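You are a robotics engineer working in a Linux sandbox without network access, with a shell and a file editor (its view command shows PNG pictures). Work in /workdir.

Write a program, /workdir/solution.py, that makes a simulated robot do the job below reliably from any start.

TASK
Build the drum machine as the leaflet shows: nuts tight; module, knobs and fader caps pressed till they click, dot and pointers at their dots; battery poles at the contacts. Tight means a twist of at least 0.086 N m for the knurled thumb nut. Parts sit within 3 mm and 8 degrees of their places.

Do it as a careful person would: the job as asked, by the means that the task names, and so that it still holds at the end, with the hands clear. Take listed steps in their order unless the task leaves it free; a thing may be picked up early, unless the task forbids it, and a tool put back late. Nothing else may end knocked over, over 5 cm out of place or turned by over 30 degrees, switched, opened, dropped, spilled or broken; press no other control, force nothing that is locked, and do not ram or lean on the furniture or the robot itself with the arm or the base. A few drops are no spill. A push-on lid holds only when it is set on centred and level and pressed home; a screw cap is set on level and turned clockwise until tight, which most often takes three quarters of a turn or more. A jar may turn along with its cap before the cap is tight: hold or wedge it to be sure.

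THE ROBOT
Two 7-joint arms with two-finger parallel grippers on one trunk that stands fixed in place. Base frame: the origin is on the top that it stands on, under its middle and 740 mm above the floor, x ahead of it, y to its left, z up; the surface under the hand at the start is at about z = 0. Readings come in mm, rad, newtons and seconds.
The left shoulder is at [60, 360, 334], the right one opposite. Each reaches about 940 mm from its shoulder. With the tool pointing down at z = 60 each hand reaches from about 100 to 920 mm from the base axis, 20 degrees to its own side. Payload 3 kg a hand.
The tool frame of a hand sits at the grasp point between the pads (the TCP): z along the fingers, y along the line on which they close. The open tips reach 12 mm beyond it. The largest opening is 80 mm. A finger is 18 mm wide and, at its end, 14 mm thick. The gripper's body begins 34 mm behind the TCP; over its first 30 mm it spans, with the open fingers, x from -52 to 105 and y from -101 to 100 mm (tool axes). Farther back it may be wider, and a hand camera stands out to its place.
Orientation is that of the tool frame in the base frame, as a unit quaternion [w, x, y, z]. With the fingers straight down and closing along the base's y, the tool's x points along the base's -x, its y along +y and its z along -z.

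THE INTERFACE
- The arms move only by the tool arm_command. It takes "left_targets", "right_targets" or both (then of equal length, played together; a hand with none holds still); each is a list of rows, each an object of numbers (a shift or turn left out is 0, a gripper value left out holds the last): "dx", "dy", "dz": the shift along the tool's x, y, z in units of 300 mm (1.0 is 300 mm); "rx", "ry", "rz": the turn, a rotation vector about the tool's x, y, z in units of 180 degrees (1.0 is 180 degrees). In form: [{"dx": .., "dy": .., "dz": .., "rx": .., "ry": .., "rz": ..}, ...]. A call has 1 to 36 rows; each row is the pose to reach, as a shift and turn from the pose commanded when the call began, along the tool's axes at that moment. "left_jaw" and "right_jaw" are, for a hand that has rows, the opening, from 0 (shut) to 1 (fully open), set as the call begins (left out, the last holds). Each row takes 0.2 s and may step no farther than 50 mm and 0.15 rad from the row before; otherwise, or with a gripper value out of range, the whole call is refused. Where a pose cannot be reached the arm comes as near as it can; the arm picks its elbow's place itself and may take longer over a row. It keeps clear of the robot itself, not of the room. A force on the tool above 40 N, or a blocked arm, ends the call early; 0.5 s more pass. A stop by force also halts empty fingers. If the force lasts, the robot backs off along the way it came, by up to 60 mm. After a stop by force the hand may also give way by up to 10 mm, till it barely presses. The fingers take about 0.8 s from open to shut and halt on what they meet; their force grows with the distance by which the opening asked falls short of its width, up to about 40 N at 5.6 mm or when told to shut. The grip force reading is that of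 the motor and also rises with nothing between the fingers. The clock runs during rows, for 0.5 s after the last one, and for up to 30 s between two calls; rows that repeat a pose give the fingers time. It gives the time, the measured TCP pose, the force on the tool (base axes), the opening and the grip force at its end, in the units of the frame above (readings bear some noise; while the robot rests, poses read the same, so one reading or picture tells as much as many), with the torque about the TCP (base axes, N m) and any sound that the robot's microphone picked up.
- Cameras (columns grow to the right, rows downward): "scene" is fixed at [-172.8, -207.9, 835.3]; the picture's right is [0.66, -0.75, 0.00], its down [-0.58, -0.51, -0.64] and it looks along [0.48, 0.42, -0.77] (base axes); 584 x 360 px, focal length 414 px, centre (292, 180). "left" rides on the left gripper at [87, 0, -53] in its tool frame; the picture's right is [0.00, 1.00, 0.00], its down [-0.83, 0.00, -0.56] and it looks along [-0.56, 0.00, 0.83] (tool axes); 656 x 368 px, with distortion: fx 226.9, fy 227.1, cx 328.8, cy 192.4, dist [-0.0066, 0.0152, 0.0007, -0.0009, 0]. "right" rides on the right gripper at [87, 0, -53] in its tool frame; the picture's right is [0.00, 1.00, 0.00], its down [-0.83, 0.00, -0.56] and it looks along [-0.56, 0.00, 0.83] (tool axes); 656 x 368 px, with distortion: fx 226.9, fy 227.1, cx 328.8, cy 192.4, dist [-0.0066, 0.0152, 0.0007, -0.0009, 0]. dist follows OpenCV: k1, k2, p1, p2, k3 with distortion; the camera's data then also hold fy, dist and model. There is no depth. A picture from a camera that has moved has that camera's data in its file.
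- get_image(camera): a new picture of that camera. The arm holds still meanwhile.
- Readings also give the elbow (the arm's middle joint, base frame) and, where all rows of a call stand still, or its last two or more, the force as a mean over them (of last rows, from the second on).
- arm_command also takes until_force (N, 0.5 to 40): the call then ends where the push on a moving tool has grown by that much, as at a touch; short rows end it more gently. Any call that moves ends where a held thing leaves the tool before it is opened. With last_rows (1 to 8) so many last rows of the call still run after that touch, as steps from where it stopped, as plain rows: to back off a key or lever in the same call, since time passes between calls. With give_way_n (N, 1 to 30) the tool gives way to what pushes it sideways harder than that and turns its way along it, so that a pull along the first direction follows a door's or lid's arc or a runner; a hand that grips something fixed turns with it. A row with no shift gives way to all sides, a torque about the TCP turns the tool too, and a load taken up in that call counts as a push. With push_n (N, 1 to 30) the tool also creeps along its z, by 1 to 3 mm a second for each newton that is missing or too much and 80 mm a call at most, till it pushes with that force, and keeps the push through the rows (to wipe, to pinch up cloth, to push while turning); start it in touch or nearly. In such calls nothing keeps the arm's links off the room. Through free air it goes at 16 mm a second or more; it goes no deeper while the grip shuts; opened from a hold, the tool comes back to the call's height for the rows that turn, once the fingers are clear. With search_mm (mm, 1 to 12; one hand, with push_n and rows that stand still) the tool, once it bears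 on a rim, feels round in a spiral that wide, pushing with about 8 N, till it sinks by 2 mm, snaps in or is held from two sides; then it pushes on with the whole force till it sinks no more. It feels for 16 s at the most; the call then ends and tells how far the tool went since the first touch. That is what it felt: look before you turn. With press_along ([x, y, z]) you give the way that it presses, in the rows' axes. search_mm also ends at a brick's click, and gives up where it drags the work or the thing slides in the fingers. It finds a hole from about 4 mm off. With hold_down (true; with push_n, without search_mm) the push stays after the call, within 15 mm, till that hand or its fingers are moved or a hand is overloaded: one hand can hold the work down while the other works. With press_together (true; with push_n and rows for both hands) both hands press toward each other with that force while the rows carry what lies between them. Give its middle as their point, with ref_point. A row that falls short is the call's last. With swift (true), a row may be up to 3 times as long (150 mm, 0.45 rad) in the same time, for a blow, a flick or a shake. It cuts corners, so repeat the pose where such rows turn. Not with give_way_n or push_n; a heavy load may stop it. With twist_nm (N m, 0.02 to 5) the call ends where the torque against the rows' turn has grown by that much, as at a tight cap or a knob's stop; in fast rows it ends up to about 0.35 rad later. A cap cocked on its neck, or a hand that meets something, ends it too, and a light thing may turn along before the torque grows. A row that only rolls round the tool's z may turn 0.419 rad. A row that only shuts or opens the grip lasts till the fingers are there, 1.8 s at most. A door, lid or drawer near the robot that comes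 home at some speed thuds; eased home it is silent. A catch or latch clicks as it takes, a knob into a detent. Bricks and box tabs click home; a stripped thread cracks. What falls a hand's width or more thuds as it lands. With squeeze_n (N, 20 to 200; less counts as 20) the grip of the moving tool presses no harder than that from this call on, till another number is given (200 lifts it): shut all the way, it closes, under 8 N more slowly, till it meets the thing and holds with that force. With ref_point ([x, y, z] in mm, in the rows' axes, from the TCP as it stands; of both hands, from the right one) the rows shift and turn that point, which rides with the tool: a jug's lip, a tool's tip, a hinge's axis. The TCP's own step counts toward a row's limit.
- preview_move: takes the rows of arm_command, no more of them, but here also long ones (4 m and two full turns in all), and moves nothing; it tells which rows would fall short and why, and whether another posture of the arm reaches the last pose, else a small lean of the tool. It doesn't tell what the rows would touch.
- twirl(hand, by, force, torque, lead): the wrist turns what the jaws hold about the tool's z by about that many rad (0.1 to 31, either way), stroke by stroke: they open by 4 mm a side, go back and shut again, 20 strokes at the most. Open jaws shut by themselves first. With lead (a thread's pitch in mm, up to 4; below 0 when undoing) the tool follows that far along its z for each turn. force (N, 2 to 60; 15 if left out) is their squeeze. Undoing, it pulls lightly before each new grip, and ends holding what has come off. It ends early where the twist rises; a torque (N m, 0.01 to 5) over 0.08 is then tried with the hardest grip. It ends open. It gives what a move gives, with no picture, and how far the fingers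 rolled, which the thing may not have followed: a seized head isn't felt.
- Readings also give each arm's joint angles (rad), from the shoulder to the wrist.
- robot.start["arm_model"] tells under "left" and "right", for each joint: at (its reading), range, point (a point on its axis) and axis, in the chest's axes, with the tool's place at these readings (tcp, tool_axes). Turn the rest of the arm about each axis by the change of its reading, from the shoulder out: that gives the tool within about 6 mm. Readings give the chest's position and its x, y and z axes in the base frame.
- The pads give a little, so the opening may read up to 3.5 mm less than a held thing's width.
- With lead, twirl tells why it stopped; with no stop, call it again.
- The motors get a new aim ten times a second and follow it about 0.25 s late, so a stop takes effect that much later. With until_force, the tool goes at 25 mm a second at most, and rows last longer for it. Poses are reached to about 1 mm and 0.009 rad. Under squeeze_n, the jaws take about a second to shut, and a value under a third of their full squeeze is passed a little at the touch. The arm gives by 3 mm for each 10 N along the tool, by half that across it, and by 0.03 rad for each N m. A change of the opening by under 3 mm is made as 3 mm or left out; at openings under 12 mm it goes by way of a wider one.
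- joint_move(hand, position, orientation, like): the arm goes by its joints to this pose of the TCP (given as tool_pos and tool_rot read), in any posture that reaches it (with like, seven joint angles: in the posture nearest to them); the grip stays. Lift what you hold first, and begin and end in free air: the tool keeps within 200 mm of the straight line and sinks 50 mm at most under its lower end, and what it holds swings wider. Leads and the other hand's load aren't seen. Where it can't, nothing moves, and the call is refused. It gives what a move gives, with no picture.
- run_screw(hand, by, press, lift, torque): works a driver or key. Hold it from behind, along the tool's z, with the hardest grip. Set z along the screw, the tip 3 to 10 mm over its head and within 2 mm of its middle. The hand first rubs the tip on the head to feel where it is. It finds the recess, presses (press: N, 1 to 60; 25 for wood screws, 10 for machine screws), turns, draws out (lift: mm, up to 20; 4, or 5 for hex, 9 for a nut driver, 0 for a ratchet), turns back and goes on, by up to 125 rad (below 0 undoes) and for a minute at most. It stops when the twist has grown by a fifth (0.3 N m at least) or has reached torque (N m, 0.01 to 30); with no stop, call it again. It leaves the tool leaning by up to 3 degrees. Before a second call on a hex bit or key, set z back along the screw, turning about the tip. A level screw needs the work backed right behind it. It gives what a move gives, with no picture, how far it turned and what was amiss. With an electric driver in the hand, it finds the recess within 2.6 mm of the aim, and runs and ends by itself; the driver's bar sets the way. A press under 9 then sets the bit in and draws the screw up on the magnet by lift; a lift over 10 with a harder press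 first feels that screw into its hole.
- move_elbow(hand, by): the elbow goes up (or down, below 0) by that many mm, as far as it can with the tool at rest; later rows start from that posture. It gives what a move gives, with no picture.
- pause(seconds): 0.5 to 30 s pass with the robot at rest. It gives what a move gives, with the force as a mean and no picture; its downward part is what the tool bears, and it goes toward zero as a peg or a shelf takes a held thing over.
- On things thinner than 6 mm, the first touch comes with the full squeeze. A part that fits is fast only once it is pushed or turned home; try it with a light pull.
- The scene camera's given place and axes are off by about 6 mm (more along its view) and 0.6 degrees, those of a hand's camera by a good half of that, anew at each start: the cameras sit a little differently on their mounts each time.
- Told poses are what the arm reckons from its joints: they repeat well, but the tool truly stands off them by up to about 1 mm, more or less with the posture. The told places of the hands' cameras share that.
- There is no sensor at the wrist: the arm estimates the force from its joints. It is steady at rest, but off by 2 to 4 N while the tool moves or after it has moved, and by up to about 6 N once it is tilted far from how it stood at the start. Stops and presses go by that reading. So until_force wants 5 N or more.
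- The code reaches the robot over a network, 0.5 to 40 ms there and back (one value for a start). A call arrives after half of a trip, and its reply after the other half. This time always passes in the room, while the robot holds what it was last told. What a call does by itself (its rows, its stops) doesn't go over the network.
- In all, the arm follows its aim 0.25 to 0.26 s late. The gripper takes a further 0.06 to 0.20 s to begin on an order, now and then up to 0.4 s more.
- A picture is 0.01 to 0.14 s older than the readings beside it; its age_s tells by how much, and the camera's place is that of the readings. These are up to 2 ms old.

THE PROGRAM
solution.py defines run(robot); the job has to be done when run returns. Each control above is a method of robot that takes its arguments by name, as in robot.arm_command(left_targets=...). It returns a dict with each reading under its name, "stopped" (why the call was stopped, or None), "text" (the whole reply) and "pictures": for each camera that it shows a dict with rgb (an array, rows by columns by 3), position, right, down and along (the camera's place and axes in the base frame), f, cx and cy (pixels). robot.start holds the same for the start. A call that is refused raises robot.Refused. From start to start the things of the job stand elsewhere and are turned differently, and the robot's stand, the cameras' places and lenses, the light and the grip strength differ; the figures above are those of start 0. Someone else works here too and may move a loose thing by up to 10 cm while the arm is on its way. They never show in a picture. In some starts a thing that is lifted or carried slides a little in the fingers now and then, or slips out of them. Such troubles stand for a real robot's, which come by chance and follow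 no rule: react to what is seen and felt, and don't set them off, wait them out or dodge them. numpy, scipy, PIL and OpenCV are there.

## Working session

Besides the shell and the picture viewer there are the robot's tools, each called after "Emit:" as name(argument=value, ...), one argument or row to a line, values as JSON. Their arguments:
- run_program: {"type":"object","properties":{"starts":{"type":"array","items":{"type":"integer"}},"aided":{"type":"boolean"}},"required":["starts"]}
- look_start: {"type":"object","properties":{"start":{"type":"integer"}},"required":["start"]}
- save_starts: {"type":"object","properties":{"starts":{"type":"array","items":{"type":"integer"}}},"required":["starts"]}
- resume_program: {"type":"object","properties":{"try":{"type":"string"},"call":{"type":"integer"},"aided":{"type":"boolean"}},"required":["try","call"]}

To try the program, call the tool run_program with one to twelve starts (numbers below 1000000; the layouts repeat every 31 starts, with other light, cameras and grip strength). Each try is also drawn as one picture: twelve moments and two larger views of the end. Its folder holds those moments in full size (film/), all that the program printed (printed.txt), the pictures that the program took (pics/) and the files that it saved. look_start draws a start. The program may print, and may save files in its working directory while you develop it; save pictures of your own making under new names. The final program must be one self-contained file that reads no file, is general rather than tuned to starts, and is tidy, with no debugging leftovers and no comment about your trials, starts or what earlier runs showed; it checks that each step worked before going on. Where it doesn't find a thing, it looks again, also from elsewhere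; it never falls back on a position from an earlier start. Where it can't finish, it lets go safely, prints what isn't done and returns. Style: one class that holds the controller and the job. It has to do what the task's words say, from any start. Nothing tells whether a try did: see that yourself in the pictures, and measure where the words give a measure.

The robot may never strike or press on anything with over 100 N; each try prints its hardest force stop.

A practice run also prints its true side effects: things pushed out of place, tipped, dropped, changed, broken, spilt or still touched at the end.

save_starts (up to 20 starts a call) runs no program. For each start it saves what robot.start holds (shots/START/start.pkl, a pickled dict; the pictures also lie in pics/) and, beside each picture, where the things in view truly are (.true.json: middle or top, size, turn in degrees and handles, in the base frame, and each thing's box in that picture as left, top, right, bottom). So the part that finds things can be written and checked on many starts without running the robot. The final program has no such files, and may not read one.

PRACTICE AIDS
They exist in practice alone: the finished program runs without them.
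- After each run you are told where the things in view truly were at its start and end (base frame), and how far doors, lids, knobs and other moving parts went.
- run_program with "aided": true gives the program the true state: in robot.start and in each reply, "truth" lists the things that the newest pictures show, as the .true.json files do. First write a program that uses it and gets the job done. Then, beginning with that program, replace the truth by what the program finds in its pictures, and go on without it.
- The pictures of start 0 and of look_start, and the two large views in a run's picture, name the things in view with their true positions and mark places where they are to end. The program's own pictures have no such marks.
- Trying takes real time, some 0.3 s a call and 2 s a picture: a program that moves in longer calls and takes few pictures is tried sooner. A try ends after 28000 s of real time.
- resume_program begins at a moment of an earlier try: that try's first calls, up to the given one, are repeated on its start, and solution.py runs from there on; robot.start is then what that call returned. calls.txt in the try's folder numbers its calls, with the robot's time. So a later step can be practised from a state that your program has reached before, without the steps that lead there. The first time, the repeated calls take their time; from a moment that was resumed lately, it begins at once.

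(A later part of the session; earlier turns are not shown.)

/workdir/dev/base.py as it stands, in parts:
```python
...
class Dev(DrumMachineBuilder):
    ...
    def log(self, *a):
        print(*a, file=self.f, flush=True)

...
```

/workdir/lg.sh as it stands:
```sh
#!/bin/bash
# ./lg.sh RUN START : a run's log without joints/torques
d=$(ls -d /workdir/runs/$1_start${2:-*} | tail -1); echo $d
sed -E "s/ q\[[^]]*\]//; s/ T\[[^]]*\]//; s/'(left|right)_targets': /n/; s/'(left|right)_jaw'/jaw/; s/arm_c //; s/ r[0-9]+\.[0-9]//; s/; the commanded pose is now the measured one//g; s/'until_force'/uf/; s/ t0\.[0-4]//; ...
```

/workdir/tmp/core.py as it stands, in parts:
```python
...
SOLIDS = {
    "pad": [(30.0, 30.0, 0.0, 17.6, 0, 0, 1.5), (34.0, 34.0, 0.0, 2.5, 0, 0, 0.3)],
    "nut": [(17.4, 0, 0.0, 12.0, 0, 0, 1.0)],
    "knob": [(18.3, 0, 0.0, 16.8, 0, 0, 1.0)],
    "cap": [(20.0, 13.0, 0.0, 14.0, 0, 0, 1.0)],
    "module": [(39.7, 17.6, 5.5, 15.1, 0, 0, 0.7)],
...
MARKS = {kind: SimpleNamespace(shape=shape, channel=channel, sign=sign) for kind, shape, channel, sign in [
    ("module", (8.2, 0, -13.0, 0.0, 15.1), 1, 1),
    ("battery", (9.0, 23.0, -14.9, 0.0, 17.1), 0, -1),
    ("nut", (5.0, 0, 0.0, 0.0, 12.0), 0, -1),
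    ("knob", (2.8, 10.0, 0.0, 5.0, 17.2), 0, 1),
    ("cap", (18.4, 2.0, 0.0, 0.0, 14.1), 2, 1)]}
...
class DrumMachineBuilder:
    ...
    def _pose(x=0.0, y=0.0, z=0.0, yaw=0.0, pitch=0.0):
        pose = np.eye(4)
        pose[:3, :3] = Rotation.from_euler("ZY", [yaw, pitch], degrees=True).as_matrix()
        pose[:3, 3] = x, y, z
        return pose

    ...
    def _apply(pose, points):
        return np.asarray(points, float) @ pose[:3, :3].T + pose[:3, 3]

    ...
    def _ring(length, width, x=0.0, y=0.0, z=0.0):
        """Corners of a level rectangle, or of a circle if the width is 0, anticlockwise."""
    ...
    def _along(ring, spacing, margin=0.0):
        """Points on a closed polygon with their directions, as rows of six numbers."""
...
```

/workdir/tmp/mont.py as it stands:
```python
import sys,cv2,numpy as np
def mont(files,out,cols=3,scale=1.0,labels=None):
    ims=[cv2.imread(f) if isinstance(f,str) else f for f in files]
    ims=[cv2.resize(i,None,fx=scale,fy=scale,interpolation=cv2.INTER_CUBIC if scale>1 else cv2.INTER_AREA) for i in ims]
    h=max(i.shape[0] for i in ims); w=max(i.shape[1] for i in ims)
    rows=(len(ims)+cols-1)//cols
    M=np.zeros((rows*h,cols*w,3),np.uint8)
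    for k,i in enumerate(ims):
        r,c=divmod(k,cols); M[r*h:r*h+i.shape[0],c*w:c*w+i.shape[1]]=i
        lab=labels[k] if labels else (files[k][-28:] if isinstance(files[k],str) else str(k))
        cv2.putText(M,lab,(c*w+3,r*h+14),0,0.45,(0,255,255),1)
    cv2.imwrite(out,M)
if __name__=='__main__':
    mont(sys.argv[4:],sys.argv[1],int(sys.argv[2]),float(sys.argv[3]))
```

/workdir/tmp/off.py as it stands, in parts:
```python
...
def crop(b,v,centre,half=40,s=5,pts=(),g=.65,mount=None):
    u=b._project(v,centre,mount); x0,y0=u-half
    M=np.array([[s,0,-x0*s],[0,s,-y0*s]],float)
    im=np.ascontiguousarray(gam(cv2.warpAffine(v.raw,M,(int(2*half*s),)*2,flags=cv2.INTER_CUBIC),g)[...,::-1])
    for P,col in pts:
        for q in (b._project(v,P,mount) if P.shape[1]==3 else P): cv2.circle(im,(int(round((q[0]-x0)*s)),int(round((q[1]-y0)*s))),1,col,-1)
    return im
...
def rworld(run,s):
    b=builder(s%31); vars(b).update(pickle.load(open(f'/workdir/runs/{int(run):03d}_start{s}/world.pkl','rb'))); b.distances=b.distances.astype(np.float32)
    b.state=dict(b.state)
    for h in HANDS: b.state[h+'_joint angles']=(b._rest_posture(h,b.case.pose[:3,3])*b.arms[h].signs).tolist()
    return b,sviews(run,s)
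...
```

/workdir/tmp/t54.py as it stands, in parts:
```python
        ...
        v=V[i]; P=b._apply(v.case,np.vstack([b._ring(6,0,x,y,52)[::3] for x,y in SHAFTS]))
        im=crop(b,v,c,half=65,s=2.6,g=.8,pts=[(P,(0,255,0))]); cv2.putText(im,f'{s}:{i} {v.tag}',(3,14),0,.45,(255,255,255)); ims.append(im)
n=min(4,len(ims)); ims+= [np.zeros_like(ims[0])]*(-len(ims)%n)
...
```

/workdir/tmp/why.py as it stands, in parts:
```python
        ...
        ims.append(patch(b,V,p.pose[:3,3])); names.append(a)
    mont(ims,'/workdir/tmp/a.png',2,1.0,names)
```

```bash
cd /workdir && ./lg.sh 041 121 | awk '/^STEP 1 /{f=1} /^STEP 2 /{f=0} f' | grep -v 'MOVED' | grep -v '{n1} ->' | cut -c1-170 | head -60; echo =======; ./lg.sh 041 101 | awk '/^STEP 1 /{f=1} /^STEP 2 /{f=0} f' | grep -v 'MOVED' | grep -v '{n1} ->' | cut -c1-170 | head -70
```

```text
STEP 1 battery orange t146 real 163 call 85
 HOVER right [451.12 219.56 0. ] y96.0 grip [0. 0. 22.] y-0.0 t0.0 w 38 cost 1.1
 #86 joint l {} -> [390.7 527.9 501.7] y-53.7 F[-0.7, 2.2, -1.5] w22.1 g0.1 t149 
 #87 joint l {} -> [292. 756. 700.7] y54.2 t6.8 F[-2.3, 1.1, -3.2] w22.1 g0.0 t152 
 #88 joint r {} -> [495.1 -373.3 599.8] y4.7 F[-1.4, -0.7, 1.8] w79.9 g0.0 t156 
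 #89 joint r {} -> [450.8 220.1 96.5] y95.9 F[-0.1, 0.4, 0.2] w79.9 g0.1 t158 
 #91 pic 25 right hover battery
 fit 2 3 [452.94 213.78 0. ] y95.8 d [0.81 -0.78 0. 0. 0. -0.21] 84 0.52
 HOVER right [452.94 213.78 0. ] y95.8 grip [2.6 -0. 23.05] y-90.0 t0.0 w 58 cost 2.4
 #92 joint r {} -> [452.8 216. 98.4] y5.8 F[-2.9, 1.5, 2.6] w79.9 g0.0 t166 
 #94 pic 26 right hover battery
 fit 2 3 [452.72 214.44 0. ] y97.2 d [-0.22 -0.34 0. 0. 0. 1.44] 106 0.65
 #95 r {uf: 12, n4, jaw: 57.6} -> [452.7 216.8 22.9] y7.0 F[-1.3, -0.8, 0.8] w58.1 g0.1 t173 
 #96 r {'squeeze_n': 200, n1, jaw: 0.0} -> [452.7 216.9 23. ] y7.0 F[-1.3, -0.8, 0.9] w47.5 g28.7 t175 
 #97 pic 27 right grasp battery
 fit 2 2 [452.32 216.73 0.2 ] y97.2 d [-0.42 0.39 0.64 0. 0. 0. ] 72 0.54
 HELD [0.12 -0.4 22.8 ] y-90.2
 #98 r {n2} -> [451.9 216.6 97.5] y7.0 F[-1.2, 0.7, 0.1] w47.5 g29.2 t176 
RELAY right battery
 #99 joint r {} -> [419.9 279.9 96.9] y5.8 F[-0.4, -0.6, -0.6] w47.5 g29.1 t177 
 #101 pic 28 right setdown
 #102 r {uf: 12, n2} -> [420.3 279.8 33.3] y5.8 F[-0.5, 1.7, 0.5] w47.5 g29.1 t181 
 #103 r {uf: 8, n6} -> [420.3 280.3 22.9] y5.8 F[-1.0, 0.3, 3.8] w47.5 g29.3 t183 
 #104 r {n1, jaw: 55.5} -> [420.6 280.1 21.7] y5.5 F[-1.5, 0.3, 1.1] w55.4 g0.1 t184 
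 #105 r {n4} -> [420.3 280.3 97. ] y5.5 F[-1.5, -1.0, 0.4] w55.4 g0.1 t185 
 HOVER right [419.89 280.14 0. ] y96.1 grip [0. 0. 22.] y-0.0 t0.0 w 38 cost 0.1
 #106 joint r {} -> [420.3 280.4 97. ] y96.3 F[-2.1, 0.4, 1.3] w55.4 g0.1 t188 
 #108 pic 29 right hover battery
 fit 2 3 [420.74 278.08 0. ] y94.3 d [-0.39 -0.73 0. 0. 0. 2.32] 121 0.75
 #109 r {uf: 12, n4, jaw: 37.6} -> [420.9 277.9 21.4] y94.3 F[-2.2, -1.4, 1.5] w37.4 g0.0 t195 
 #110 r {'squeeze_n': 200, n1, jaw: 0.0} -> [420.9 277.9 21.5] y94.3 F[-2.2, -1.2, 1.8] w25.2 g29.2 t196 
 #111 pic 30 right grasp battery
 fit 2 2 [420.68 276.71 2.41] y94.3 d [0.22 -0.61 1.1 0. 0. 0. ] 46 0.59
 HELD [1.17 -0.31 19.09] y-0.0
 #112 r {n2} -> [420.4 278. 96. ] y94.3 F[-1.6, 0.4, 0.0] w25.2 g29.1 t197 
 #113 joint l {} -> [312. 783.5 677.3] y54.6 t6.8 F[-3.3, -0.6, -2.7] w22.1 g0.0 t199 
 #114 joint r {} -> [236.2 158.5 94.5] y-6.0 F[-0.1, 1.1, 0.5] w25.2 g29.2 t202 
 #116 pic 31 right seat battery
 fit 2 2 [234.88 158.62 75.8 ] y-6.1 d [-0.07 -0.67 0.5 0. 0. 0. ] 28 0.36
 HOLD battery [-0.02 -0.18 0.49 0. 0. -0. ]
 fit 2 3 [264.58 125.22 0. ] y-6.2 d [1.26 -1.52 0. 0. 0. 0.03] 198 0.74
 fit 1 6 [264.73 125.19 0.12] y-6.3 d [0.16 -0.02 0.12 -0.03 -0.01 -0.1 ] 137 0.84
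 #117 r {uf: 12, n4} -> [237.9 156.8 50.6] y-6.1 F[-0.3, 0.3, 2.2] w25.2 g29.3 t205 
 #118 r {n3} -> [237.7 157. 50.1] y-6.1 F[0.0, -0.1, 1.2] w25.2 g28.6 t206 
 ALIGNED [0.04 0.23 0.6 0.07 -0.24 -0.23]
 #119 r {uf: 9, n7} -> [238.3 158.2 44.4] y-6.1 F[-2.2, -0.6, 1.8] w25.2 g29.2 t208 STOP stopped in row 6 (right hand): TOUCH 
 #120 r {'push_n': 8, 'search_mm': 3, n3} -> [233.2 158.3 41.1] y-6.1 t0.7 F[-1.4, -0.7, 3.0] w25.2 g29.0 t219 STOP stopped in row 3 (right hand): it sank and bears again
 INSERTED battery foot-rest 4.4 off [-4.54 1.07 4.4 -0.34 -0.55 0.23]
TROUBLE attempt the battery does not go into its seat @ ['_insert', '_insert']
 #121 r {n4} -> [233.1 158.4 97. ] y-6.1 t0.7 F[-2.4, 0.3, -0.1] w25.2 g29.1 t220 
STEP 1 battery orange t220 real 257 call 121
 #122 joint r {} -> [237.8 157.1 93.9] y-6.1 F[-1.7, 0.6, 0.1] w25.2 g28.8 t221 
 #124 pic 32 right seat battery
 fit 2 2 [236.58 157.14 75.27] y-6.1 d [-0. -0. 0.17 0. 0. 0. ] 37 0.46
 HOLD battery [-0. -0. 0.17 -0. 0. -0. ]
 fit 2 3 [264.29 124.64 0. ] y-6.2 d [-0.45 -0.55 0. 0. 0. 0.1 ] 170 0.65
 fit 1 6 [264.26 124.65 0.2 ] y-6.2 d [-0.03 0.01 0.2 -0.06 -0. -0.04] 143 0.86
 #125 r {uf: 12, n4} -> [237.4 156.9 50.5] y-6.1 F[-1.5, 2.5, 0.6] w25.2 g28.8 t225 
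 ALIGNED [-0.17 -0.22 0.09 0.29 0.09 -0.17]
 #126 r {uf: 9, n7} -> [237.5 157.7 41.5] y-6.0 t0.5 F[-2.1, 1.0, 2.8] w25.2 g29.3 t226 STOP stopped in row 7 (right hand): TOUCH 
=======
STEP 1 battery orange t156 real 181 call 91
 HOVER left [445.06 110.4 0. ] y30.0 grip [0. 0. 22.] y-0.0 t0.0 w 38 cost 0.5
 #92 joint l {} -> [445.4 110.2 96.9] y29.8 F[1.9, 3.5, -0.5] w22.1 g0.2 t163 
 #94 pic 25 left hover battery
 fit 2 3 [443.06 107.84 0. ] y35.6 d [0.99 0.44 0. 0. 0. -2.4 ] 127 0.78
 #95 l {uf: 12, n4, jaw: 37.6} -> [443.1 107.8 22. ] y35.6 F[0.4, 0.2, 0.8] w38.0 g0.0 t170 
 #96 l {'squeeze_n': 200, n1, jaw: 0.0} -> [443.1 107.8 22. ] y35.6 F[0.3, 0.3, 1.0] w25.1 g36.0 t171 
 #97 pic 26 left grasp battery
 fit 2 2 [443.39 107.96 -0.62] y35.6 d [-0.83 0.08 1.13 0. 0. 0. ] 79 0.89
 HELD [-0.33 0.04 22.62] y0.0
 #98 l {n2} -> [443.2 107.7 96.6] y35.6 F[-0.4, 2.5, -1.4] w25.1 g35.7 t172 
 #99 joint l {} -> [342.4 -56.7 97.5] y-90.8 F[0.9, 1.1, 1.0] w25.1 g36.0 t175 
 #101 pic 27 left seat battery
 fit 2 2 [342.13 -56.99 74.48] y-90.7 d [-0.26 0. 0.5 0. 0. 0. ] 69 0.77
 HOLD battery [-0.26 0. -0.5 0. 0. 0. ]
 fit 2 3 [313.29 -87.66 0. ] y-90.8 d [0.2 -0.07 0. 0. 0. 0.09] 205 0.75
 fit 1 6 [313.23 -87.78 -0.02] y-90.9 d [-0.06 -0.12 -0.02 -0.01 0.06 -0.07] 150 0.89
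 #102 l {uf: 12, n4} -> [342.9 -56.8 55. ] y-90.6 F[0.3, -0.7, 0.0] w25.1 g36.2 t179 
 #103 l {n3} -> [342.8 -56.8 54.6] y-90.6 F[-0.6, 0.3, -1.5] w25.1 g36.2 t180 
 #104 l {n3} -> [343.3 -56.3 55.1] y-90.6 F[-0.1, 1.3, -1.8] w25.1 g35.9 t181 
 ALIGNED [-0.23 -0.1 -0.04 -0.11 0.16 -0.22]
 #105 l {uf: 9, n7} -> [342.8 -56.5 40.3] y-90.6 F[0.7, 0.3, -0.9] w25.1 g36.0 t183 
 INSERTED battery foot-rest -0.8 off [-0.27 -0.1 -0.76 0.11 -0.16 0.22]
 #106 l {n1, jaw: 28.9} -> [343.8 -56.5 40.5] y-90.6 F[2.4, -0.1, -0.5] w28.7 g0.1 t184 
 #107 l {n4} -> [343.2 -56.9 96.8] y-90.6 F[0.8, 0.6, -1.2] w29.0 g0.0 t186 
 #108 pic 28 left verify battery
 fit 2 3 [312.98 -87.66 0. ] y-90.7 d [-0.24 0.12 0. 0. 0. 0.18] 221 0.74
 fit 1 6 [312.92 -87.75 -0.06] y-90.8 d [-0.06 -0.09 -0.06 0.01 0.07 -0.08] 164 0.87
 fit 2 3 [343.03 -56.67 17.33] y-90.6 d [-0.34 0. 1.41 0. -0. 0.22] 111 0.69
 ONSEAT battery None
 TRUTH drum machine case [312.0, -88.0, 26.0] -91.0 0 [0.0, 52.0]
 TRUTH square battery [342.0, -56.0, 27.0] -91.0 0 [18.0, 35.0]
TROUBLE attempt the battery does not sit right @ ['_verify', '_verify', '_misgive']
STEP 1 battery orange t186 real 218 call 108
REGRIP
 #109 joint l {} -> [529.1 244.1 358.8] y-29.3 F[-1.0, -1.1, -0.8] w29.0 g0.0 t188 
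 #110 joint l {} -> [317.5 788.2 672.2] y54.4 t6.4 F[0.6, 1.6, -1.1] w29.0 g0.1 t191 
 #111 joint r {} -> [572.1 -412.9 451. ] y19.5 F[-0.7, 0.0, 1.2] w79.9 g0.1 t194 
 #112 joint r {} -> [342.4 -57. 96.8] y89.1 F[-1.2, 0.4, -1.8] w79.9 g0.2 t196 
 #114 pic 29 right regrip battery
 fit 2 3 [311.58 -87.15 0. ] y-90.9 d [-1.34 0.6 0. 0. 0. -0.12] 243 0.91
 fit 1 6 [311.56 -87.09 -0.09] y-90.9 d [-0.03 0.05 -0.09 0. 0.05 0.01] 188 0.88
 fit 2 3 [342.1 -56.08 18.25] y-90.6 d [0.03 -0. -1.13 0. -0. 0.27] 99 0.61
 ONSEAT battery [1.03 -0.02 0.37 0. -0. 0.27]
 #115 r {uf: 12, n4, jaw: 29.4} -> [342.3 -56.4 40.5] y89.4 F[0.1, -1.1, 0.7] w29.7 g0.2 t200 
 #116 r {'squeeze_n': 200, n1, jaw: 0.0} -> [341.9 -56.9 40.6] y89.4 F[-0.3, -4.1, 0.3] w25.1 g35.8 t202 
 #117 pic 30 right grasp battery
 fit 2 2 [341.17 -56.27 18.56] y-90.6 d [-0.21 0.07 -0.1 0. 0. 0. ] 46 0.44
 HELD [0.62 0.72 22.04] y180.0
 #118 r {n4} -> [342. -56.2 96.7] y89.4 F[0.7, 1.6, -1.6] w25.1 g36.0 t203 
 #119 joint r {} -> [342. -56.1 96.6] y89.4 F[0.6, 1.5, -1.4] w25.1 g36.3 t204 
 #121 pic 31 right seat battery
 fit 2 2 [341.88 -55.45 75.16] y-90.6 d [0.58 -0.01 -0. 0. 0. 0. ] 80 0.74
 HOLD battery [0.58 -0.01 0.5 -0. -0. -0. ]
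 fit 2 3 [311.39 -86.89 0. ] y-90.9 d [-0.16 0.2 0. 0. 0. -0.01] 175 0.87
 fit 1 6 [311.38 -86.93 -0. ] y-90.9 d [-0.01 -0.04 -0. 0.01 0.04 0.03] 151 0.86
 #122 r {uf: 12, n4} -> [340.9 -56.7 53.6] y89.4 F[-0.3, 2.2, -0.8] w25.1 g36.3 t207 
 ALIGNED [0.12 0.2 -0.08 -0.08 0.07 -0.25]
 #123 r {uf: 9, n7} -> [341. -56.7 46.6] y89.4 F[-0.4, 0.6, 0.0] w25.1 g36.2 t209 STOP stopped in row 5 (right hand): TOUCH 
 #124 r {'push_n': 8, 'search_mm': 3, n3} -> [342.4 -57.9 40.6] y89.1 t0.5 F[-1.1, -0.9, -0.4] w25.1 g36.2 t215 STOP stopped in row 3 (right hand): it sank and bears agai
 INSERTED battery foot-rest 1.1 off [1.38 -1.4 1.08 -0. 0.34 0. ]
 #125 r {n1, jaw: 28.9} -> [342.4 -57.9 40.5] y89.1 t0.5 F[-0.1, -0.6, -2.0] w29.0 g0.0 t216 
 #126 r {n4} -> [342.6 -58.4 97. ] y89.1 t0.5 F[-0.8, 1.5, -0.5] w29.0 g0.0 t217 
 #127 pic 32 right verify battery
 fit 2 3 [311.55 -87.05 0. ] y-90.9 d [0.17 -0.12 0. 0. 0. -0.03] 217 0.94
 fit 1 6 [311.55 -87.07 0. ] y-90.9 d [-0.01 -0.02 0. 0.02 0.03 0.02] 177 0.92
 fit 2 3 [342.18 -56.05 17.95] y-91.4 d [-0.36 0.01 -0.54 -0. 0. -0.46] 104 0.64
 ONSEAT battery [1.14 -0.02 -0.05 -0. 0. -0.46]
 TRUTH drum machine case [312.0, -88.0, 26.0] -91.0 0 [0.0, 52.0]
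 TRUTH square battery [342.0, -56.0, 27.0] -91.0 0 [18.0, 35.0]
```

```bash
cd /workdir/tmp && cat > t80.py <<'EOF'
from off import *
# t80.py RUN s:i@kind,x,y,z,yaw ... crops with the model drawn
run=int(sys.argv[1]); ims=[]
for a in sys.argv[2:]:
    a,c=a.split('@'); kind,*c=c.split(','); c=list(map(float,c)); s,i=map(int,a.split(':')); b,V=rworld(run,s); v=V[i]
    pose=b._pose(*c); P=b._apply(pose,np.vstack([b._along(b._ring(l,w,x,y,t),3)[:,:3] for l,w,f,t,x,y,_ in SOLIDS[kind]]))
    pts=[(P,(0,255,0))]
    if kind in MARKS: pts.append((b._apply(pose,b._along(b._ring(*MARKS[kind].shape),3)[:,:3]),(255,255,0)))
    d=np.linalg.norm(v.centre-pose[:3,3]); half=227*42/d
    im=crop(b,v,pose[:3,3]+[0,0,10],half=half,s=200/half,g=.7,pts=pts)[:396,:396]; cv2.putText(im,f'{s}:{i} {v.tag}',(3,14),0,.45,(255,255,255)); ims.append(im)
n=min(4,len(ims)); ims+= [np.zeros_like(ims[0])]*(-len(ims)%n)
cv2.imwrite('/workdir/tmp/a.png',np.vstack([np.hstack(ims[i:i+n]) for i in range(0,len(ims),n)]))
EOF
python3 t80.py 41 121:25@battery,452.94,213.78,0,95.8 121:29@battery,420.74,278.08,0,94.3 121:30@battery,420.68,276.71,2.41,94.3 121:31@battery,234.88,158.62,75.8,-6.1 101:25@battery,443.06,107.84,0,35.6 101:26@battery,443.39,107.96,-0.62,35.6 101:28@battery,343.03,-56.67,17.33,-90.6 101:32@battery,342.18,-56.05,17.95,-91.4; cat ../src/40_vision.py
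```

```text
    # ------------------------------------------------------------------ pictures and model fits

    def _snap(self, camera):
        picture = self.robot.get_image(camera=camera)["pictures"][camera]
        rgb = picture["rgb"].astype(np.float32)
        view = SimpleNamespace(
            camera=camera, rgb=cv2.GaussianBlur(rgb, (0, 0), 0.6),
            light=cv2.GaussianBlur((rgb / 255) ** GAMMA, (0, 0), 0.6),
            centre=np.array(picture["position"], float),
            axes=np.stack([picture["right"], picture["down"], picture["along"]], 1),
            focal=np.array([picture["f"], picture.get("fy", picture["f"])]),
            middle=np.array([picture["cx"], picture["cy"]]),
            dist=np.array(picture.get("dist", np.zeros(5)), float), tool=None, width=0.0)
        if camera in HANDS:
            view.tool, view.width = self._tool(camera), self.state[camera + "_width"]
        return view

    def _eye(self, view, mount=None):
        """Place and axes of a view's camera, corrected by how it sits on its mount."""
        mount = self.mount[view.camera] if mount is None else mount
        return view.centre + view.axes @ mount[:3], view.axes @ cv2.Rodrigues(np.radians(mount[3:]))[0]

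    def _project(self, view, points, mount=None):
        """Pixels of points; those behind or far beside the camera land far outside the picture."""
        centre, axes = self._eye(view, mount)
        local = (np.asarray(points) - centre) @ axes
        depth = np.maximum(local[..., 2], 1.0)
        x, y = local[..., 0] / depth, local[..., 1] / depth
        k1, k2, p1, p2, k3 = view.dist
        square = np.minimum(x * x + y * y, 3.2)
        gain = 1 + square * (k1 + square * (k2 + square * k3))
        near = square < 3.2
        bent = np.stack([x * gain + near * (2 * p1 * x * y + p2 * (square + 2 * x * x)),
                         y * gain + near * (2 * p2 * x * y + p1 * (square + 2 * y * y))], -1)
        return np.clip(bent * view.focal + view.middle, -5000, 5000)

    def _backproject(self, view, pixel, height):
        """The point at a height that a pixel shows."""
        (fx, fy), (cx, cy) = view.focal, view.middle
        lens = np.array([[fx, 0, cx], [0, fy, cy], [0, 0, 1]])
        x, y = cv2.undistortPoints(np.array([[pixel]], float), lens, view.dist)[0, 0]
        centre, axes = self._eye(view)
        ray = axes @ [x, y, 1.0]
        return centre + ray * (height - centre[2]) / min(ray[2], -1e-3)

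    def _paint(self, view, hulls, grow=0):
        """Mask of the pixels covered by convex point sets."""
        mask = np.zeros(view.rgb.shape[:2], np.uint8)
        for points in hulls:
            pixels = cv2.convexHull(np.round(self._project(view, points) * 8).astype(np.int32))
            cv2.fillConvexPoly(mask, pixels, 1, shift=3)
        if grow:
            mask = cv2.dilate(mask, np.ones((2 * grow + 1,) * 2, np.uint8))
        return mask > 0

    def _hulls(self, kind, pose, shapes=SOLIDS):
        return [self._apply(pose, self._corners(solid)) for solid in shapes[kind]]

    def _finger_mask(self, view):
        """Pixels hidden by the camera's own fingers."""
        if view.tool is None:
            return np.zeros(view.rgb.shape[:2], bool)
        pieces = [[(9, 0, 12), (9, 14, 12), (9, 0, -5), (9, 14, -5)],
                  [(9, 8, -5), (9, 15, -5), (11, 10, -22), (11, 27, -22), (11, 10, -45), (11, 27, -45)]]
        return self._paint(view, [
            self._apply(view.tool, [(face * x, side * (y + view.width / 2), z)
                                    for x, y, z in piece for face in (1, -1)])
            for piece in pieces for side in (1, -1)], grow=3)

    @staticmethod
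    def _sample(image, pixels):
        pixels = np.asarray(pixels, np.float32)
        return cv2.remap(image, pixels[..., 0], pixels[..., 1], cv2.INTER_LINEAR,
                         borderMode=cv2.BORDER_REPLICATE)

    @staticmethod
    def _lookup(mask, pixels, outside):
        """A mask's values at pixels, and a given value at or beyond the picture's border."""
        column, row = np.moveaxis(np.round(pixels).astype(int), -1, 0)
        within = (column > 2) & (column < mask.shape[1] - 3) & (row > 2) & (row < mask.shape[0] - 3)
        return np.where(within, mask[row * within, column * within], outside)

    def _across(self, view, poses, edges, mount=None):
        """The pixels of a model's edge points in one or many poses, and the ways along and out of the edges."""
        pixels, ahead = (self._project(view, points @ np.swapaxes(poses[..., :3, :3], -1, -2) + poses[..., None, :3, 3], mount)
                         for points in (edges[:, :3], edges[:, :3] + 0.2 * edges[:, 3:]))
        way = (ahead - pixels) / (np.linalg.norm(ahead - pixels, axis=-1, keepdims=True) + 1e-9)
        return pixels, way, way[..., ::-1] * [-1, 1]

    def _hunt(self, shots, pose, ways, turns=(0,)):
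        """The pose, shifted by some multiples of given ways and turned, that puts its edges on the strongest steps."""
        shifts = np.array([np.sum(parts, 0) for parts in product(*(np.outer(counts, way) for way, counts in ways))])
        best = -np.inf, pose
        for turn in turns:
            poses = np.tile(pose @ self._pose(yaw=turn), (len(shifts), 1, 1))
            poses[:, :3, 3] += shifts
            scores = np.zeros(len(poses))
            for view, image, edges, hidden in shots:
                pixels, _, out = self._across(view, poses, edges(pose))
                inner, outer = (self._sample(image, pixels + side * out) ** (1 / GAMMA) for side in (-1, 1))
                step = np.linalg.norm(inner - outer, axis=2) if image.ndim == 3 else np.maximum(inner - outer, 0)
                scores += np.where(self._lookup(hidden, pixels, True), 0.15, np.sqrt(np.minimum(step, 0.25))).sum(1)
            best = max(best, (scores.max(), poses[scores.argmax()]), key=lambda pair: pair[0])
        return best[1]

    def _edge_hits(self, view, image, pose, edges, reach, hidden, mount):
        """Searches across each model edge for the step in the picture that belongs to it.

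        In an image of one channel the inner side has to be the brighter one; in a colour image
        the step is sought between the colours on its two sides.
        """
        pixels, way, out = self._across(view, pose, edges, mount)
        offsets = np.arange(-reach - 1.5, reach + 1.51, 0.25)
        across = pixels[:, None] + offsets[:, None] * out[:, None]
        profile = sum(self._sample(image, across + step * way[:, None]) for step in (-1, 0, 1)) / 3
        level = profile.reshape(len(profile), -1).mean(1) + 0.004
        profile = (profile.T * 255 / GAMMA * level ** (1 / GAMMA - 1)).T
        if profile.ndim == 3:
            contrast = profile[:, :4].mean(1) - profile[:, -4:].mean(1)
            contrast /= np.linalg.norm(contrast, axis=1, keepdims=True) + 1e-6
            profile = np.einsum("nkc,nc->nk", profile, contrast)
        fall = profile[:, :-8] - profile[:, 8:]
        best = fall.argmax(1)
        peak = np.clip(best, 2, fall.shape[1] - 3)
        before, top, after = (fall[np.arange(len(peak)), peak + step] for step in (-2, 0, 2))
        offset = offsets[4 + peak] + 0.25 * (before - after) / np.minimum(before - 2 * top + after, -1e-3)
        visible = ~self._lookup(hidden, pixels, True)
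        return SimpleNamespace(edges=edges, pixels=pixels + offset[:, None] * out, out=out, visible=visible,
                               good=visible & (best == peak) & (top > 7))

    def _fit(self, shots, pose, freedoms, reaches, mount=None, stiffness=0.0):
        """Fits a pose, and a camera's mount if one is given, to the edges in some pictures.

        A shot is (view, image, function giving the model's edges for a pose, hidden pixels), and
        the freedoms are twists. Returns the pose, the mount and the share of edges that match.
        """
        freedoms = np.array(freedoms, float).reshape(-1, 6)
        count = len(freedoms)
        values = np.zeros(count + (0 if mount is None else 6))
        prior = np.r_[np.full(count, stiffness), [0.1] * 3, [1.0] * 3][:len(values)] + 1e-3

        def unpack(values):
            return (self._twisted(pose, values[:count] @ freedoms),
                    None if mount is None else mount + values[count:])

        def misses(values):
            placed, seat = unpack(values)
            return np.concatenate([
                ((self._project(shot[0], self._apply(placed, hit.edges[hit.good, :3]), seat)
                  - hit.pixels[hit.good]) * hit.out[hit.good]).sum(1) for shot, hit in zip(shots, hits)])

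        for reach in reaches:
            placed, seat = unpack(values)
            hits = [self._edge_hits(view, image, placed, edges(placed), reach, hidden, seat)
                    for view, image, edges, hidden in shots]
            for _ in range(3):
                miss = misses(values)
                slope = np.stack([(misses(values + step) - miss) / 0.01 for step in 0.01 * np.eye(len(values))], 1)
                weight = 1 / (1 + (miss / max(0.5, reach / 4)) ** 2)
                values = values - np.linalg.solve((slope.T * weight) @ slope + np.diag(prior),
                                                  (slope.T * weight) @ miss + prior * values)
        matched = int((np.abs(misses(values)) < 1.0).sum())
        placed, seat = unpack(values)
        return SimpleNamespace(pose=placed, mount=seat, matched=matched,
                               share=matched / max(1, sum(hit.visible.sum() for hit in hits)))
```

View /workdir/tmp/a.png

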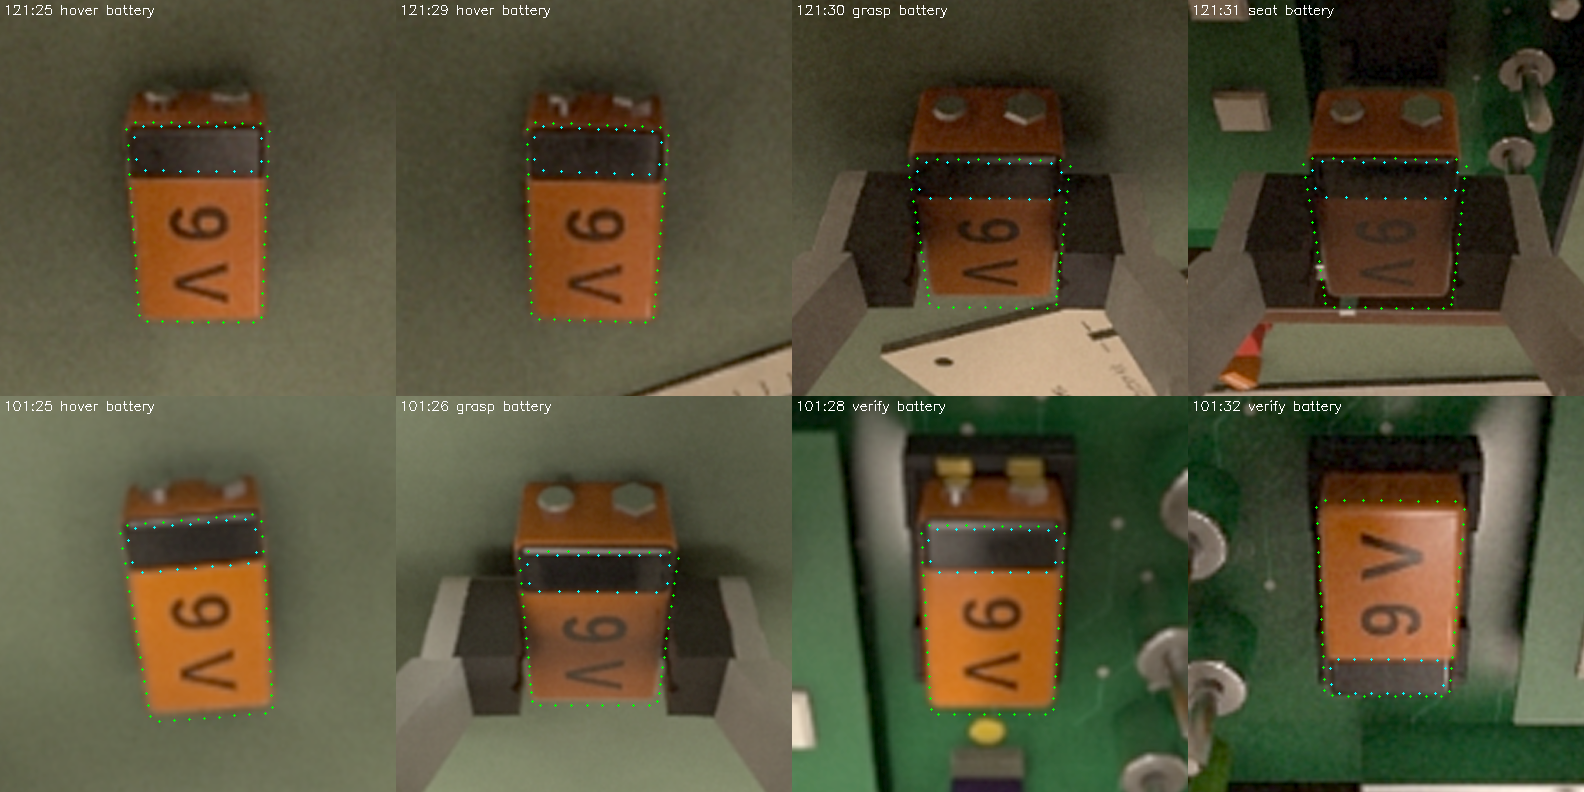

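```bash
cd /workdir && cat src/45_case.py; sed -n 1,140p src/48_find.py
```

```text
    # ------------------------------------------------------------------ models to fit

    def _part_shots(self, view, kind):
        """Shots of a part: of its top's rim, which no shadow blurs, and of its mark."""
        hidden = self._finger_mask(view)
        if kind == "plate":
            return [(view, view.light.min(2), lambda pose: self._plate_edges(view, pose), hidden)]
        rim = self._rim(SOLIDS[kind][0], 1.5)
        shots = [(view, view.light, lambda pose: rim, hidden)]
        if kind in MARKS:
            mark = MARKS[kind]
            edges = self._along(self._ring(*mark.shape)[::mark.sign], 0.7, margin=0.3 * bool(mark.shape[1]))
            edges = edges[edges[:, 1] < 7.5] if kind == "knob" else edges
            shots.append((view, view.light[..., mark.channel].copy(), lambda pose: edges, hidden))
        return shots

    def _rim(self, solid, spacing):
        """Edge points round the top of a solid, half way over its rounded edge."""
        length, width, _, top, x, y, radius = solid
        ring = self._ring(length - 0.6 * radius, width and width - 0.6 * radius, x, y, top - 0.3 * radius)
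        return self._along(ring, spacing, margin=(radius + 0.5) * bool(width))

    def _plate_edges(self, view, pose):
        """The plate's printed dots, and those edges of its face that hide their own walls."""
        top = SOLIDS["plate"][0][3]
        openings = [self._ring(32.2, 32.2, x, y, top) for x, y in SWITCHES]
        openings += [self._ring(5.3, 60.3, x, 0.0, top) for x, _ in STEMS]
        rows = np.vstack([self._along(self._ring(*SOLIDS["plate"][0][:2], z=top), 4.0, margin=2.0)]
                         + [self._along(ring[::-1], 2.5, margin=1.0) for ring in openings]
                         + [self._along(self._ring(8.4, 0, x, y, top)[::-1], 2.0) for x, y in SHAFTS])
        toward = self._apply(np.linalg.inv(pose), self._eye(view)[0]) - rows[:, :3]
        rows = rows[toward[:, 0] * rows[:, 4] < toward[:, 1] * rows[:, 3]]
        return np.vstack([rows] + [self._along(self._ring(4.1, 0, x, 82.75, top)[::-2], 2.0) for x, _ in SHAFTS])

    def _board_edges(self):
        """Outlines of the bright things on the case's board."""
        rings = [self._ring(15.7, 15.7, x, y, 30.3) for x, y in SWITCHES]
        rings += [self._ring(9.4, 71.4, x, 0.0, 32.7) for x, _ in STEMS]
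        rings.append(self._ring(37.6, 17.7, *SOCKET, 21.6))
        straight = [self._along(ring, 3.0, margin=2.0) for ring in rings]
        round_ = [self._along(self._ring(15.1, 0, x, y, 30.3), 3.0) for x, y in SHAFTS]
        return np.vstack(straight + round_)

    def _case_shots(self, view, hide=()):
        """Shots of the case's face as it is by now, the board or the plate, and of its cheeks."""
        steps = self.done + [self.placed] * bool(self.placed)
        fitted = [hull for step in steps if step.kind != "plate" for hull in self._hulls(step.kind, self._seat(step))]
        hidden = self._finger_mask(view) | self._paint(view, [*hide, *fitted], grow=2)
        rims = np.vstack([self._rim(solid, 5.0) for solid in SOLIDS["case"]])
        cheeks = view, view.light, lambda pose: rims, hidden
        for step in steps:
            if step.kind == "plate":
                return [(view, view.light.min(2), lambda pose: self._plate_edges(
                    view, pose @ self._pose(*step.seat)) + [*step.seat, 0, 0, 0], hidden), cheeks]
        board = self._board_edges()
        return [(view, view.light[..., 0].copy(), lambda pose: board, hidden), cheeks]

    def _seat(self, step, turn=0.0):
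        return self.case.pose @ self._pose(*step.seat, turn)
    # ------------------------------------------------------------------ finding things

    def _tint(self, view):
        """Adds to a view how its pixels differ from the table: in red, in blue and in brightness.

        The three are logarithms, and the first two, taken against green, give hue and saturation.
        """
        if hasattr(view, "tint"):
            return view
        logs = np.log(view.rgb + 6)
        tint = np.dstack([logs[..., 0] - logs[..., 1], logs[..., 2] - logs[..., 1], logs.mean(2)])
        if view.camera not in self.table_tint:
            counts, reds, blues = np.histogram2d(tint[..., 0].ravel(), tint[..., 1].ravel(), 40,
                                                 [(-0.35, 0.02), (-0.6, -0.1)])
            red, blue = np.unravel_index(ndimage.gaussian_filter(counts, 1.5).argmax(), counts.shape)
            like = np.hypot(tint[..., 0] - reds[red], tint[..., 1] - blues[blue]) < 0.07
            self.table_tint[view.camera] = np.median(tint[like], 0)
        view.tint = tint = tint - self.table_tint[view.camera]
        view.fingers = self._finger_mask(view)
        like = np.hypot(tint[..., 0], tint[..., 1]) < 0.09
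        if like.mean() > 0.1:
            tint[..., 2] -= np.median(tint[like, 2])
        cast = np.minimum(tint[..., :2] @ SHADOW_CAST, -0.24 * tint[..., 2]).clip(0, 0.3)
        tint[..., :2] -= cast[..., None] * SHADOW_CAST
        view.saturation = np.hypot(tint[..., 0], tint[..., 1])
        view.hue = np.degrees(np.arctan2(tint[..., 1], tint[..., 0]))
        view.table = (view.saturation < 0.09) & (np.abs(tint[..., 2] + 0.3) < 0.95) & ~view.fingers
        view.table = cv2.medianBlur(view.table.astype(np.uint8), 3) > 0
        return view

    def _coloured(self, view, colour):
        if colour == "black":
            grey = (view.saturation < 0.3) & ~view.table & ~view.fingers
            return ndimage.binary_dilation(grey & (view.tint[..., 2] < -0.2), iterations=3, mask=grey)
        low, high, least = COLOURS[colour]
        mask = ((view.hue - low) % 360 < high - low) & (view.saturation > least) & ~view.fingers
        if colour == "cream":
            return mask & (view.saturation < 0.35) & (view.tint[..., 2] > 0.1)
        return mask & ~self._coloured(view, "red") if colour == "orange" else mask

    def _blobs(self, view, colour, shown=True, filled=0.6):
        """The patches of a colour, each with its convex outline and the share of table around it."""
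        size = int(np.clip(2 * view.focal[0] / view.centre[2], 1, 4))
        kernel = cv2.getStructuringElement(cv2.MORPH_ELLIPSE, (2 * size + 1,) * 2)
        mask = cv2.morphologyEx((self._coloured(view, colour) & shown).astype(np.uint8), cv2.MORPH_CLOSE, kernel)
        mask = cv2.morphologyEx(mask, cv2.MORPH_OPEN, cv2.getStructuringElement(cv2.MORPH_CROSS, (3, 3)))
        for contour in cv2.findContours(mask, cv2.RETR_LIST, cv2.CHAIN_APPROX_SIMPLE)[0]:
            hull = cv2.convexHull(contour)[:, 0].astype(np.float32)
            area = cv2.contourArea(hull)
            if area > 14 and -cv2.contourArea(contour, oriented=True) > filled * area:
                moments = cv2.moments(hull)
                middle = np.array([moments["m10"], moments["m01"]]) / moments["m00"]
                rim = self._along(np.c_[hull - middle, np.zeros(len(hull))], 2.0)[:, :2]
                rim += rim / np.linalg.norm(rim, axis=1, keepdims=True) * (2.5 + size)
                free = self._lookup(view.table, middle + rim, False).mean()
                yield SimpleNamespace(hull=hull, area=area, middle=middle, free=free)

    def _match(self, view, blob, kind, level=0.0):
        """The pose in which a part that stands at some level covers a patch best, and how well."""
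        corners = self._corners(*SOLIDS[kind])
        inside = corners.mean(0)
        place = self._backproject(view, blob.middle, level + inside[2])
        best = 0.0, None
        for yaw in range(0, SYMMETRY[kind] or 1, 6):
            pose = self._pose(yaw=yaw)
            pose[:3, 3] = place - pose[:3, :3] @ inside
            hull = cv2.convexHull(self._project(view, self._apply(pose, corners)).astype(np.float32))
            area = cv2.contourArea(hull)
            if not 0.35 < blob.area / max(area, 1) < 2.2:
                break
            common = cv2.intersectConvexConvex(hull, blob.hull)[0]
            best = max(best, (common / (area + blob.area - common), pose), key=lambda pair: pair[0])
        return best

    def _sightings(self, view, sorts=STOCK):
        """The small parts that a view shows on the table."""
        self._tint(view)
        held = self.held.get(view.camera)
        load = self._hulls(held.thing.kind, view.tool @ held.pose) if held else []
        covered = self._paint(view, self._hulls("case", self.case.pose, BULK) + load)
        found = []
        for colour in sorted({colour for _, colour in sorts}):
            for blob in self._blobs(view, colour):
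                if self._lookup(covered, blob.middle, False):
                    continue
                for kind in [kind for kind, own in sorts if own == colour and blob.free > 0.3]:
                    cover, pose = self._match(view, blob, kind)
                    if cover > 0.45:
                        found.append(SimpleNamespace(kind=kind, colour=colour, pose=pose, view=view,
                                                     score=cover * min(1.0, 0.3 + blob.free)))
        return found

    def _parts_in(self, views, sorts=STOCK):
        """The small parts that several views agree on, the surest first."""
        sightings = sorted((seen for view in views for seen in self._sightings(view, sorts)),
                           key=lambda seen: -seen.score)
        parts = []
        while sightings:
            part = sightings[0]
            same = [seen for seen in sightings if self._sort(seen) == self._sort(part) and self._apart(seen, part) < 16]
            sightings = [seen for seen in sightings if not any(seen is other for other in same)]
            weights = [seen.score * (seen.view.centre[2] / np.linalg.norm(seen.view.centre - seen.pose[:3, 3])) ** 4
                       for seen in same]
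            place = np.average([seen.pose[:3, 3] for seen in same], 0, weights)
            part = self._thing(*self._sort(part), same[np.argmax(weights)].pose.copy(), sum(seen.score for seen in same))
            part.pose[:3, 3] = place
            for view in views:
                pixel = self._project(view, place + [0, 0, 8])
                if not any(seen.view is view for seen in same) and not self._lookup(view.fingers, pixel, True):
                    part.score -= 0.6 if self._lookup(view.table, pixel, False) else 0.2
            parts.append(part)
        kept = []
        for part in sorted(parts, key=lambda part: -part.score - (part.kind == "battery")):
            if part.score > 0.3 and all(self._distance(other, part.pose[:3, 3]) > 6 for other in kept):
                kept.append(part)
        return kept

    @staticmethod
    def _thing(kind, colour, pose, score=1.0):
        """A thing of the kit.

        doubts counts the close looks that did not bear it out. It is astray if it does not stand
        upright on the table, and axis is what it was last tipped about.
        """
        return SimpleNamespace(kind=kind, colour=colour, pose=pose, score=score, measured=False, doubts=0,
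                               astray=False, axis=np.zeros(3))

    @staticmethod
    def _sort(part):
        return part.kind, part.colour

    @staticmethod
    def _apart(one, other):
        return np.linalg.norm(one.pose[:2, 3] - other.pose[:2, 3])

    def _grid(self, height):
        """The middles of the map's cells, at a height."""
        cells = np.moveaxis(np.indices(MAP_SHAPE), 0, -1) * MAP_CELL + MAP_CORNER
        return np.dstack([cells, np.full(MAP_SHAPE, height)])
```

```bash
cd /workdir && cat > tmp/t81.py <<'EOF'
import re,glob,sys,numpy as np,collections
D=collections.defaultdict(list)
for f in sorted(glob.glob('/workdir/runs/04*_start*/log.txt')):
    L=open(f).read().split('\n'); s=f.split('/')[-2].split('start')[1]
    for i,l in enumerate(L):
        m=re.match(r'\s+#\d+ pic (\d+) (\w+) grasp (\w+)',l)
        if m:
            j=i+1; fits=[]
            while L[j].startswith('    fit'): fits.append(L[j]); j+=1
            if not fits: continue
            z=float(re.search(r'\[\s*\S+\s+\S+\s+(\S+?)\s*\]',fits[-1])[1]); w=float(re.search(r' w([\d.]+) g',L[i-1])[1])
            D[m[3]].append((z,w,float(fits[0].split()[-1]),f'{s}:{m[1]}'))
for k,v in D.items():
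    v=[x for x in v if x[0]<15]; z=np.array([x[0] for x in v])
    print(k,len(v),'z mean %.2f sd %.2f'%(z.mean(),z.std()),'widths',sorted({round(x[1]) for x in v}),'worst',[(x[3],x[0],x[2]) for x in sorted(v,key=lambda x:-abs(x[0]))[:5]])
EOF
python3 tmp/t81.py; grep -h "INSERTED" runs/04*/log.txt | awk '{print $2}' | sort | uniq -c; grep -h -B1 "INSERTED" runs/04*/log.txt | grep -A1 search_mm | grep INSERTED | cut -c1-100
```

```text
module 15 z mean 0.35 sd 0.52 widths [17, 39, 42] worst [('88:17', 1.32, 0.75), ('78:18', -0.95, 0.29), ('119:19', 0.86, 0.55), ('90:19', 0.85, 0.57), ('117:20', 0.7, 0.9)]
battery 14 z mean -0.10 sd 0.86 widths [25, 26, 48, 52] worst [('121:30', 2.41, 0.59), ('117:31', -1.14, 0.69), ('117:28', 0.9, 0.53), ('88:25', -0.82, 0.86), ('78:23', -0.76, 0.22)]
pad 59 z mean 0.44 sd 0.76 widths [28, 32, 39, 40] worst [('119:77', -2.32, 0.49), ('88:29', 1.81, 0.53), ('86:54', 1.57, 0.55), ('78:53', -1.51, 0.45), ('101:47', -1.47, 0.87)]
plate 10 z mean 1.29 sd 2.86 widths [18, 56] worst [('117:99', 9.82, 0.96), ('78:58', 0.76, 1.0), ('117:92', 0.66, 0.98), ('117:89', 0.6, 0.98), ('121:85', 0.39, 1.0)]
nut 26 z mean 0.28 sd 0.36 widths [16, 17] worst [('117:103', 1.17, 0.84), ('78:106', 1.06, 0.84), ('88:79', 0.97, 0.84), ('88:87', 0.81, 0.86), ('119:128', 0.57, 0.86)]
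knob 18 z mean 0.30 sd 0.27 widths [18] worst [('101:110', 0.85, 0.72), ('119:143', 0.74, 0.62), ('88:114', 0.55, 0.79), ('119:137', 0.55, 0.78), ('121:131', 0.49, 0.75)]
cap 11 z mean 0.56 sd 0.74 widths [12, 19] worst [('88:123', 2.71, 0.54), ('101:121', 0.82, 0.86), ('119:168', 0.73, 0.89), ('88:119', 0.7, 0.88), ('88:127', 0.35, 0.96)]
     11 battery
      8 cap
     16 knob
      8 module
     22 nut
     53 pad
      7 plate
  INSERTED module foot-rest 0.0 off [ 2.7   1.74  1.01 -0.14 -0.11  1.11]
  INSERTED battery foot-rest 0.0 off [ 1.83  1.05  0.03  0.    0.23 -0.07]
  INSERTED nut foot-rest 0.2 off [-1.1   2.24  4.75 -0.07 -0.29  0.09]
  INSERTED nut foot-rest 0.4 off [-4.41  1.99  4.9  -0.11  0.2  -0.03]
  INSERTED module foot-rest 0.4 off [-0.    1.57  1.44  0.28  0.27 -0.63]
  INSERTED knob foot-rest -0.2 off [ 0.28 -0.4   1.1   0.22 -0.13  0.05]
  INSERTED knob foot-rest -0.6 off [-0.45 -0.87  0.72  0.12 -0.1  -0.28]
  INSERTED knob foot-rest 0.2 off [ 0.16 -0.76  1.47  0.2   0.09 -0.02]
  INSERTED module foot-rest 0.4 off [-1.65  1.26  1.42 -0.16 -0.32  0.24]
  INSERTED battery foot-rest 1.1 off [ 1.38 -1.4   1.08 -0.    0.34  0.  ]
  INSERTED nut foot-rest 0.2 off [-0.34 -0.44  4.73  0.03 -0.   -0.18]
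  INSERTED cap foot-rest -0.2 off [-0.8  -0.95  0.72 -0.04  0.01 -0.11]
  INSERTED battery foot-rest -1.2 off [ 1.9   1.21 -1.25  0.31  0.33 -0.94]
  INSERTED module foot-rest -0.8 off [-0.58 -1.4   0.17  0.29  0.26  0.92]
  INSERTED battery foot-rest -0.9 off [-2.38 -0.37 -0.91 -0.18 -0.04  0.13]
  INSERTED knob foot-rest 0.7 off [-0.67 -0.15  1.97  0.66 -0.23  0.15]
  INSERTED knob foot-rest 0.4 off [ 0.85 -0.7   1.73  0.33 -0.33 -0.06]
  INSERTED cap foot-rest -0.1 off [-1.03 -1.41  0.8  -0.1  -0.38 -0.14]
  INSERTED battery foot-rest 4.4 off [-4.54  1.07  4.4  -0.34 -0.55  0.23]
  INSERTED battery foot-rest 4.7 off [-0.43 -1.28  4.71  0.71 -0.61  0.17]
  INSERTED battery foot-rest -0.5 off [-0.55 -0.79 -0.45  0.34 -0.15  0.26]
  INSERTED cap foot-rest -0.9 off [ 0.04  1.83 -0.04 -0.01 -0.21  0.17]
```

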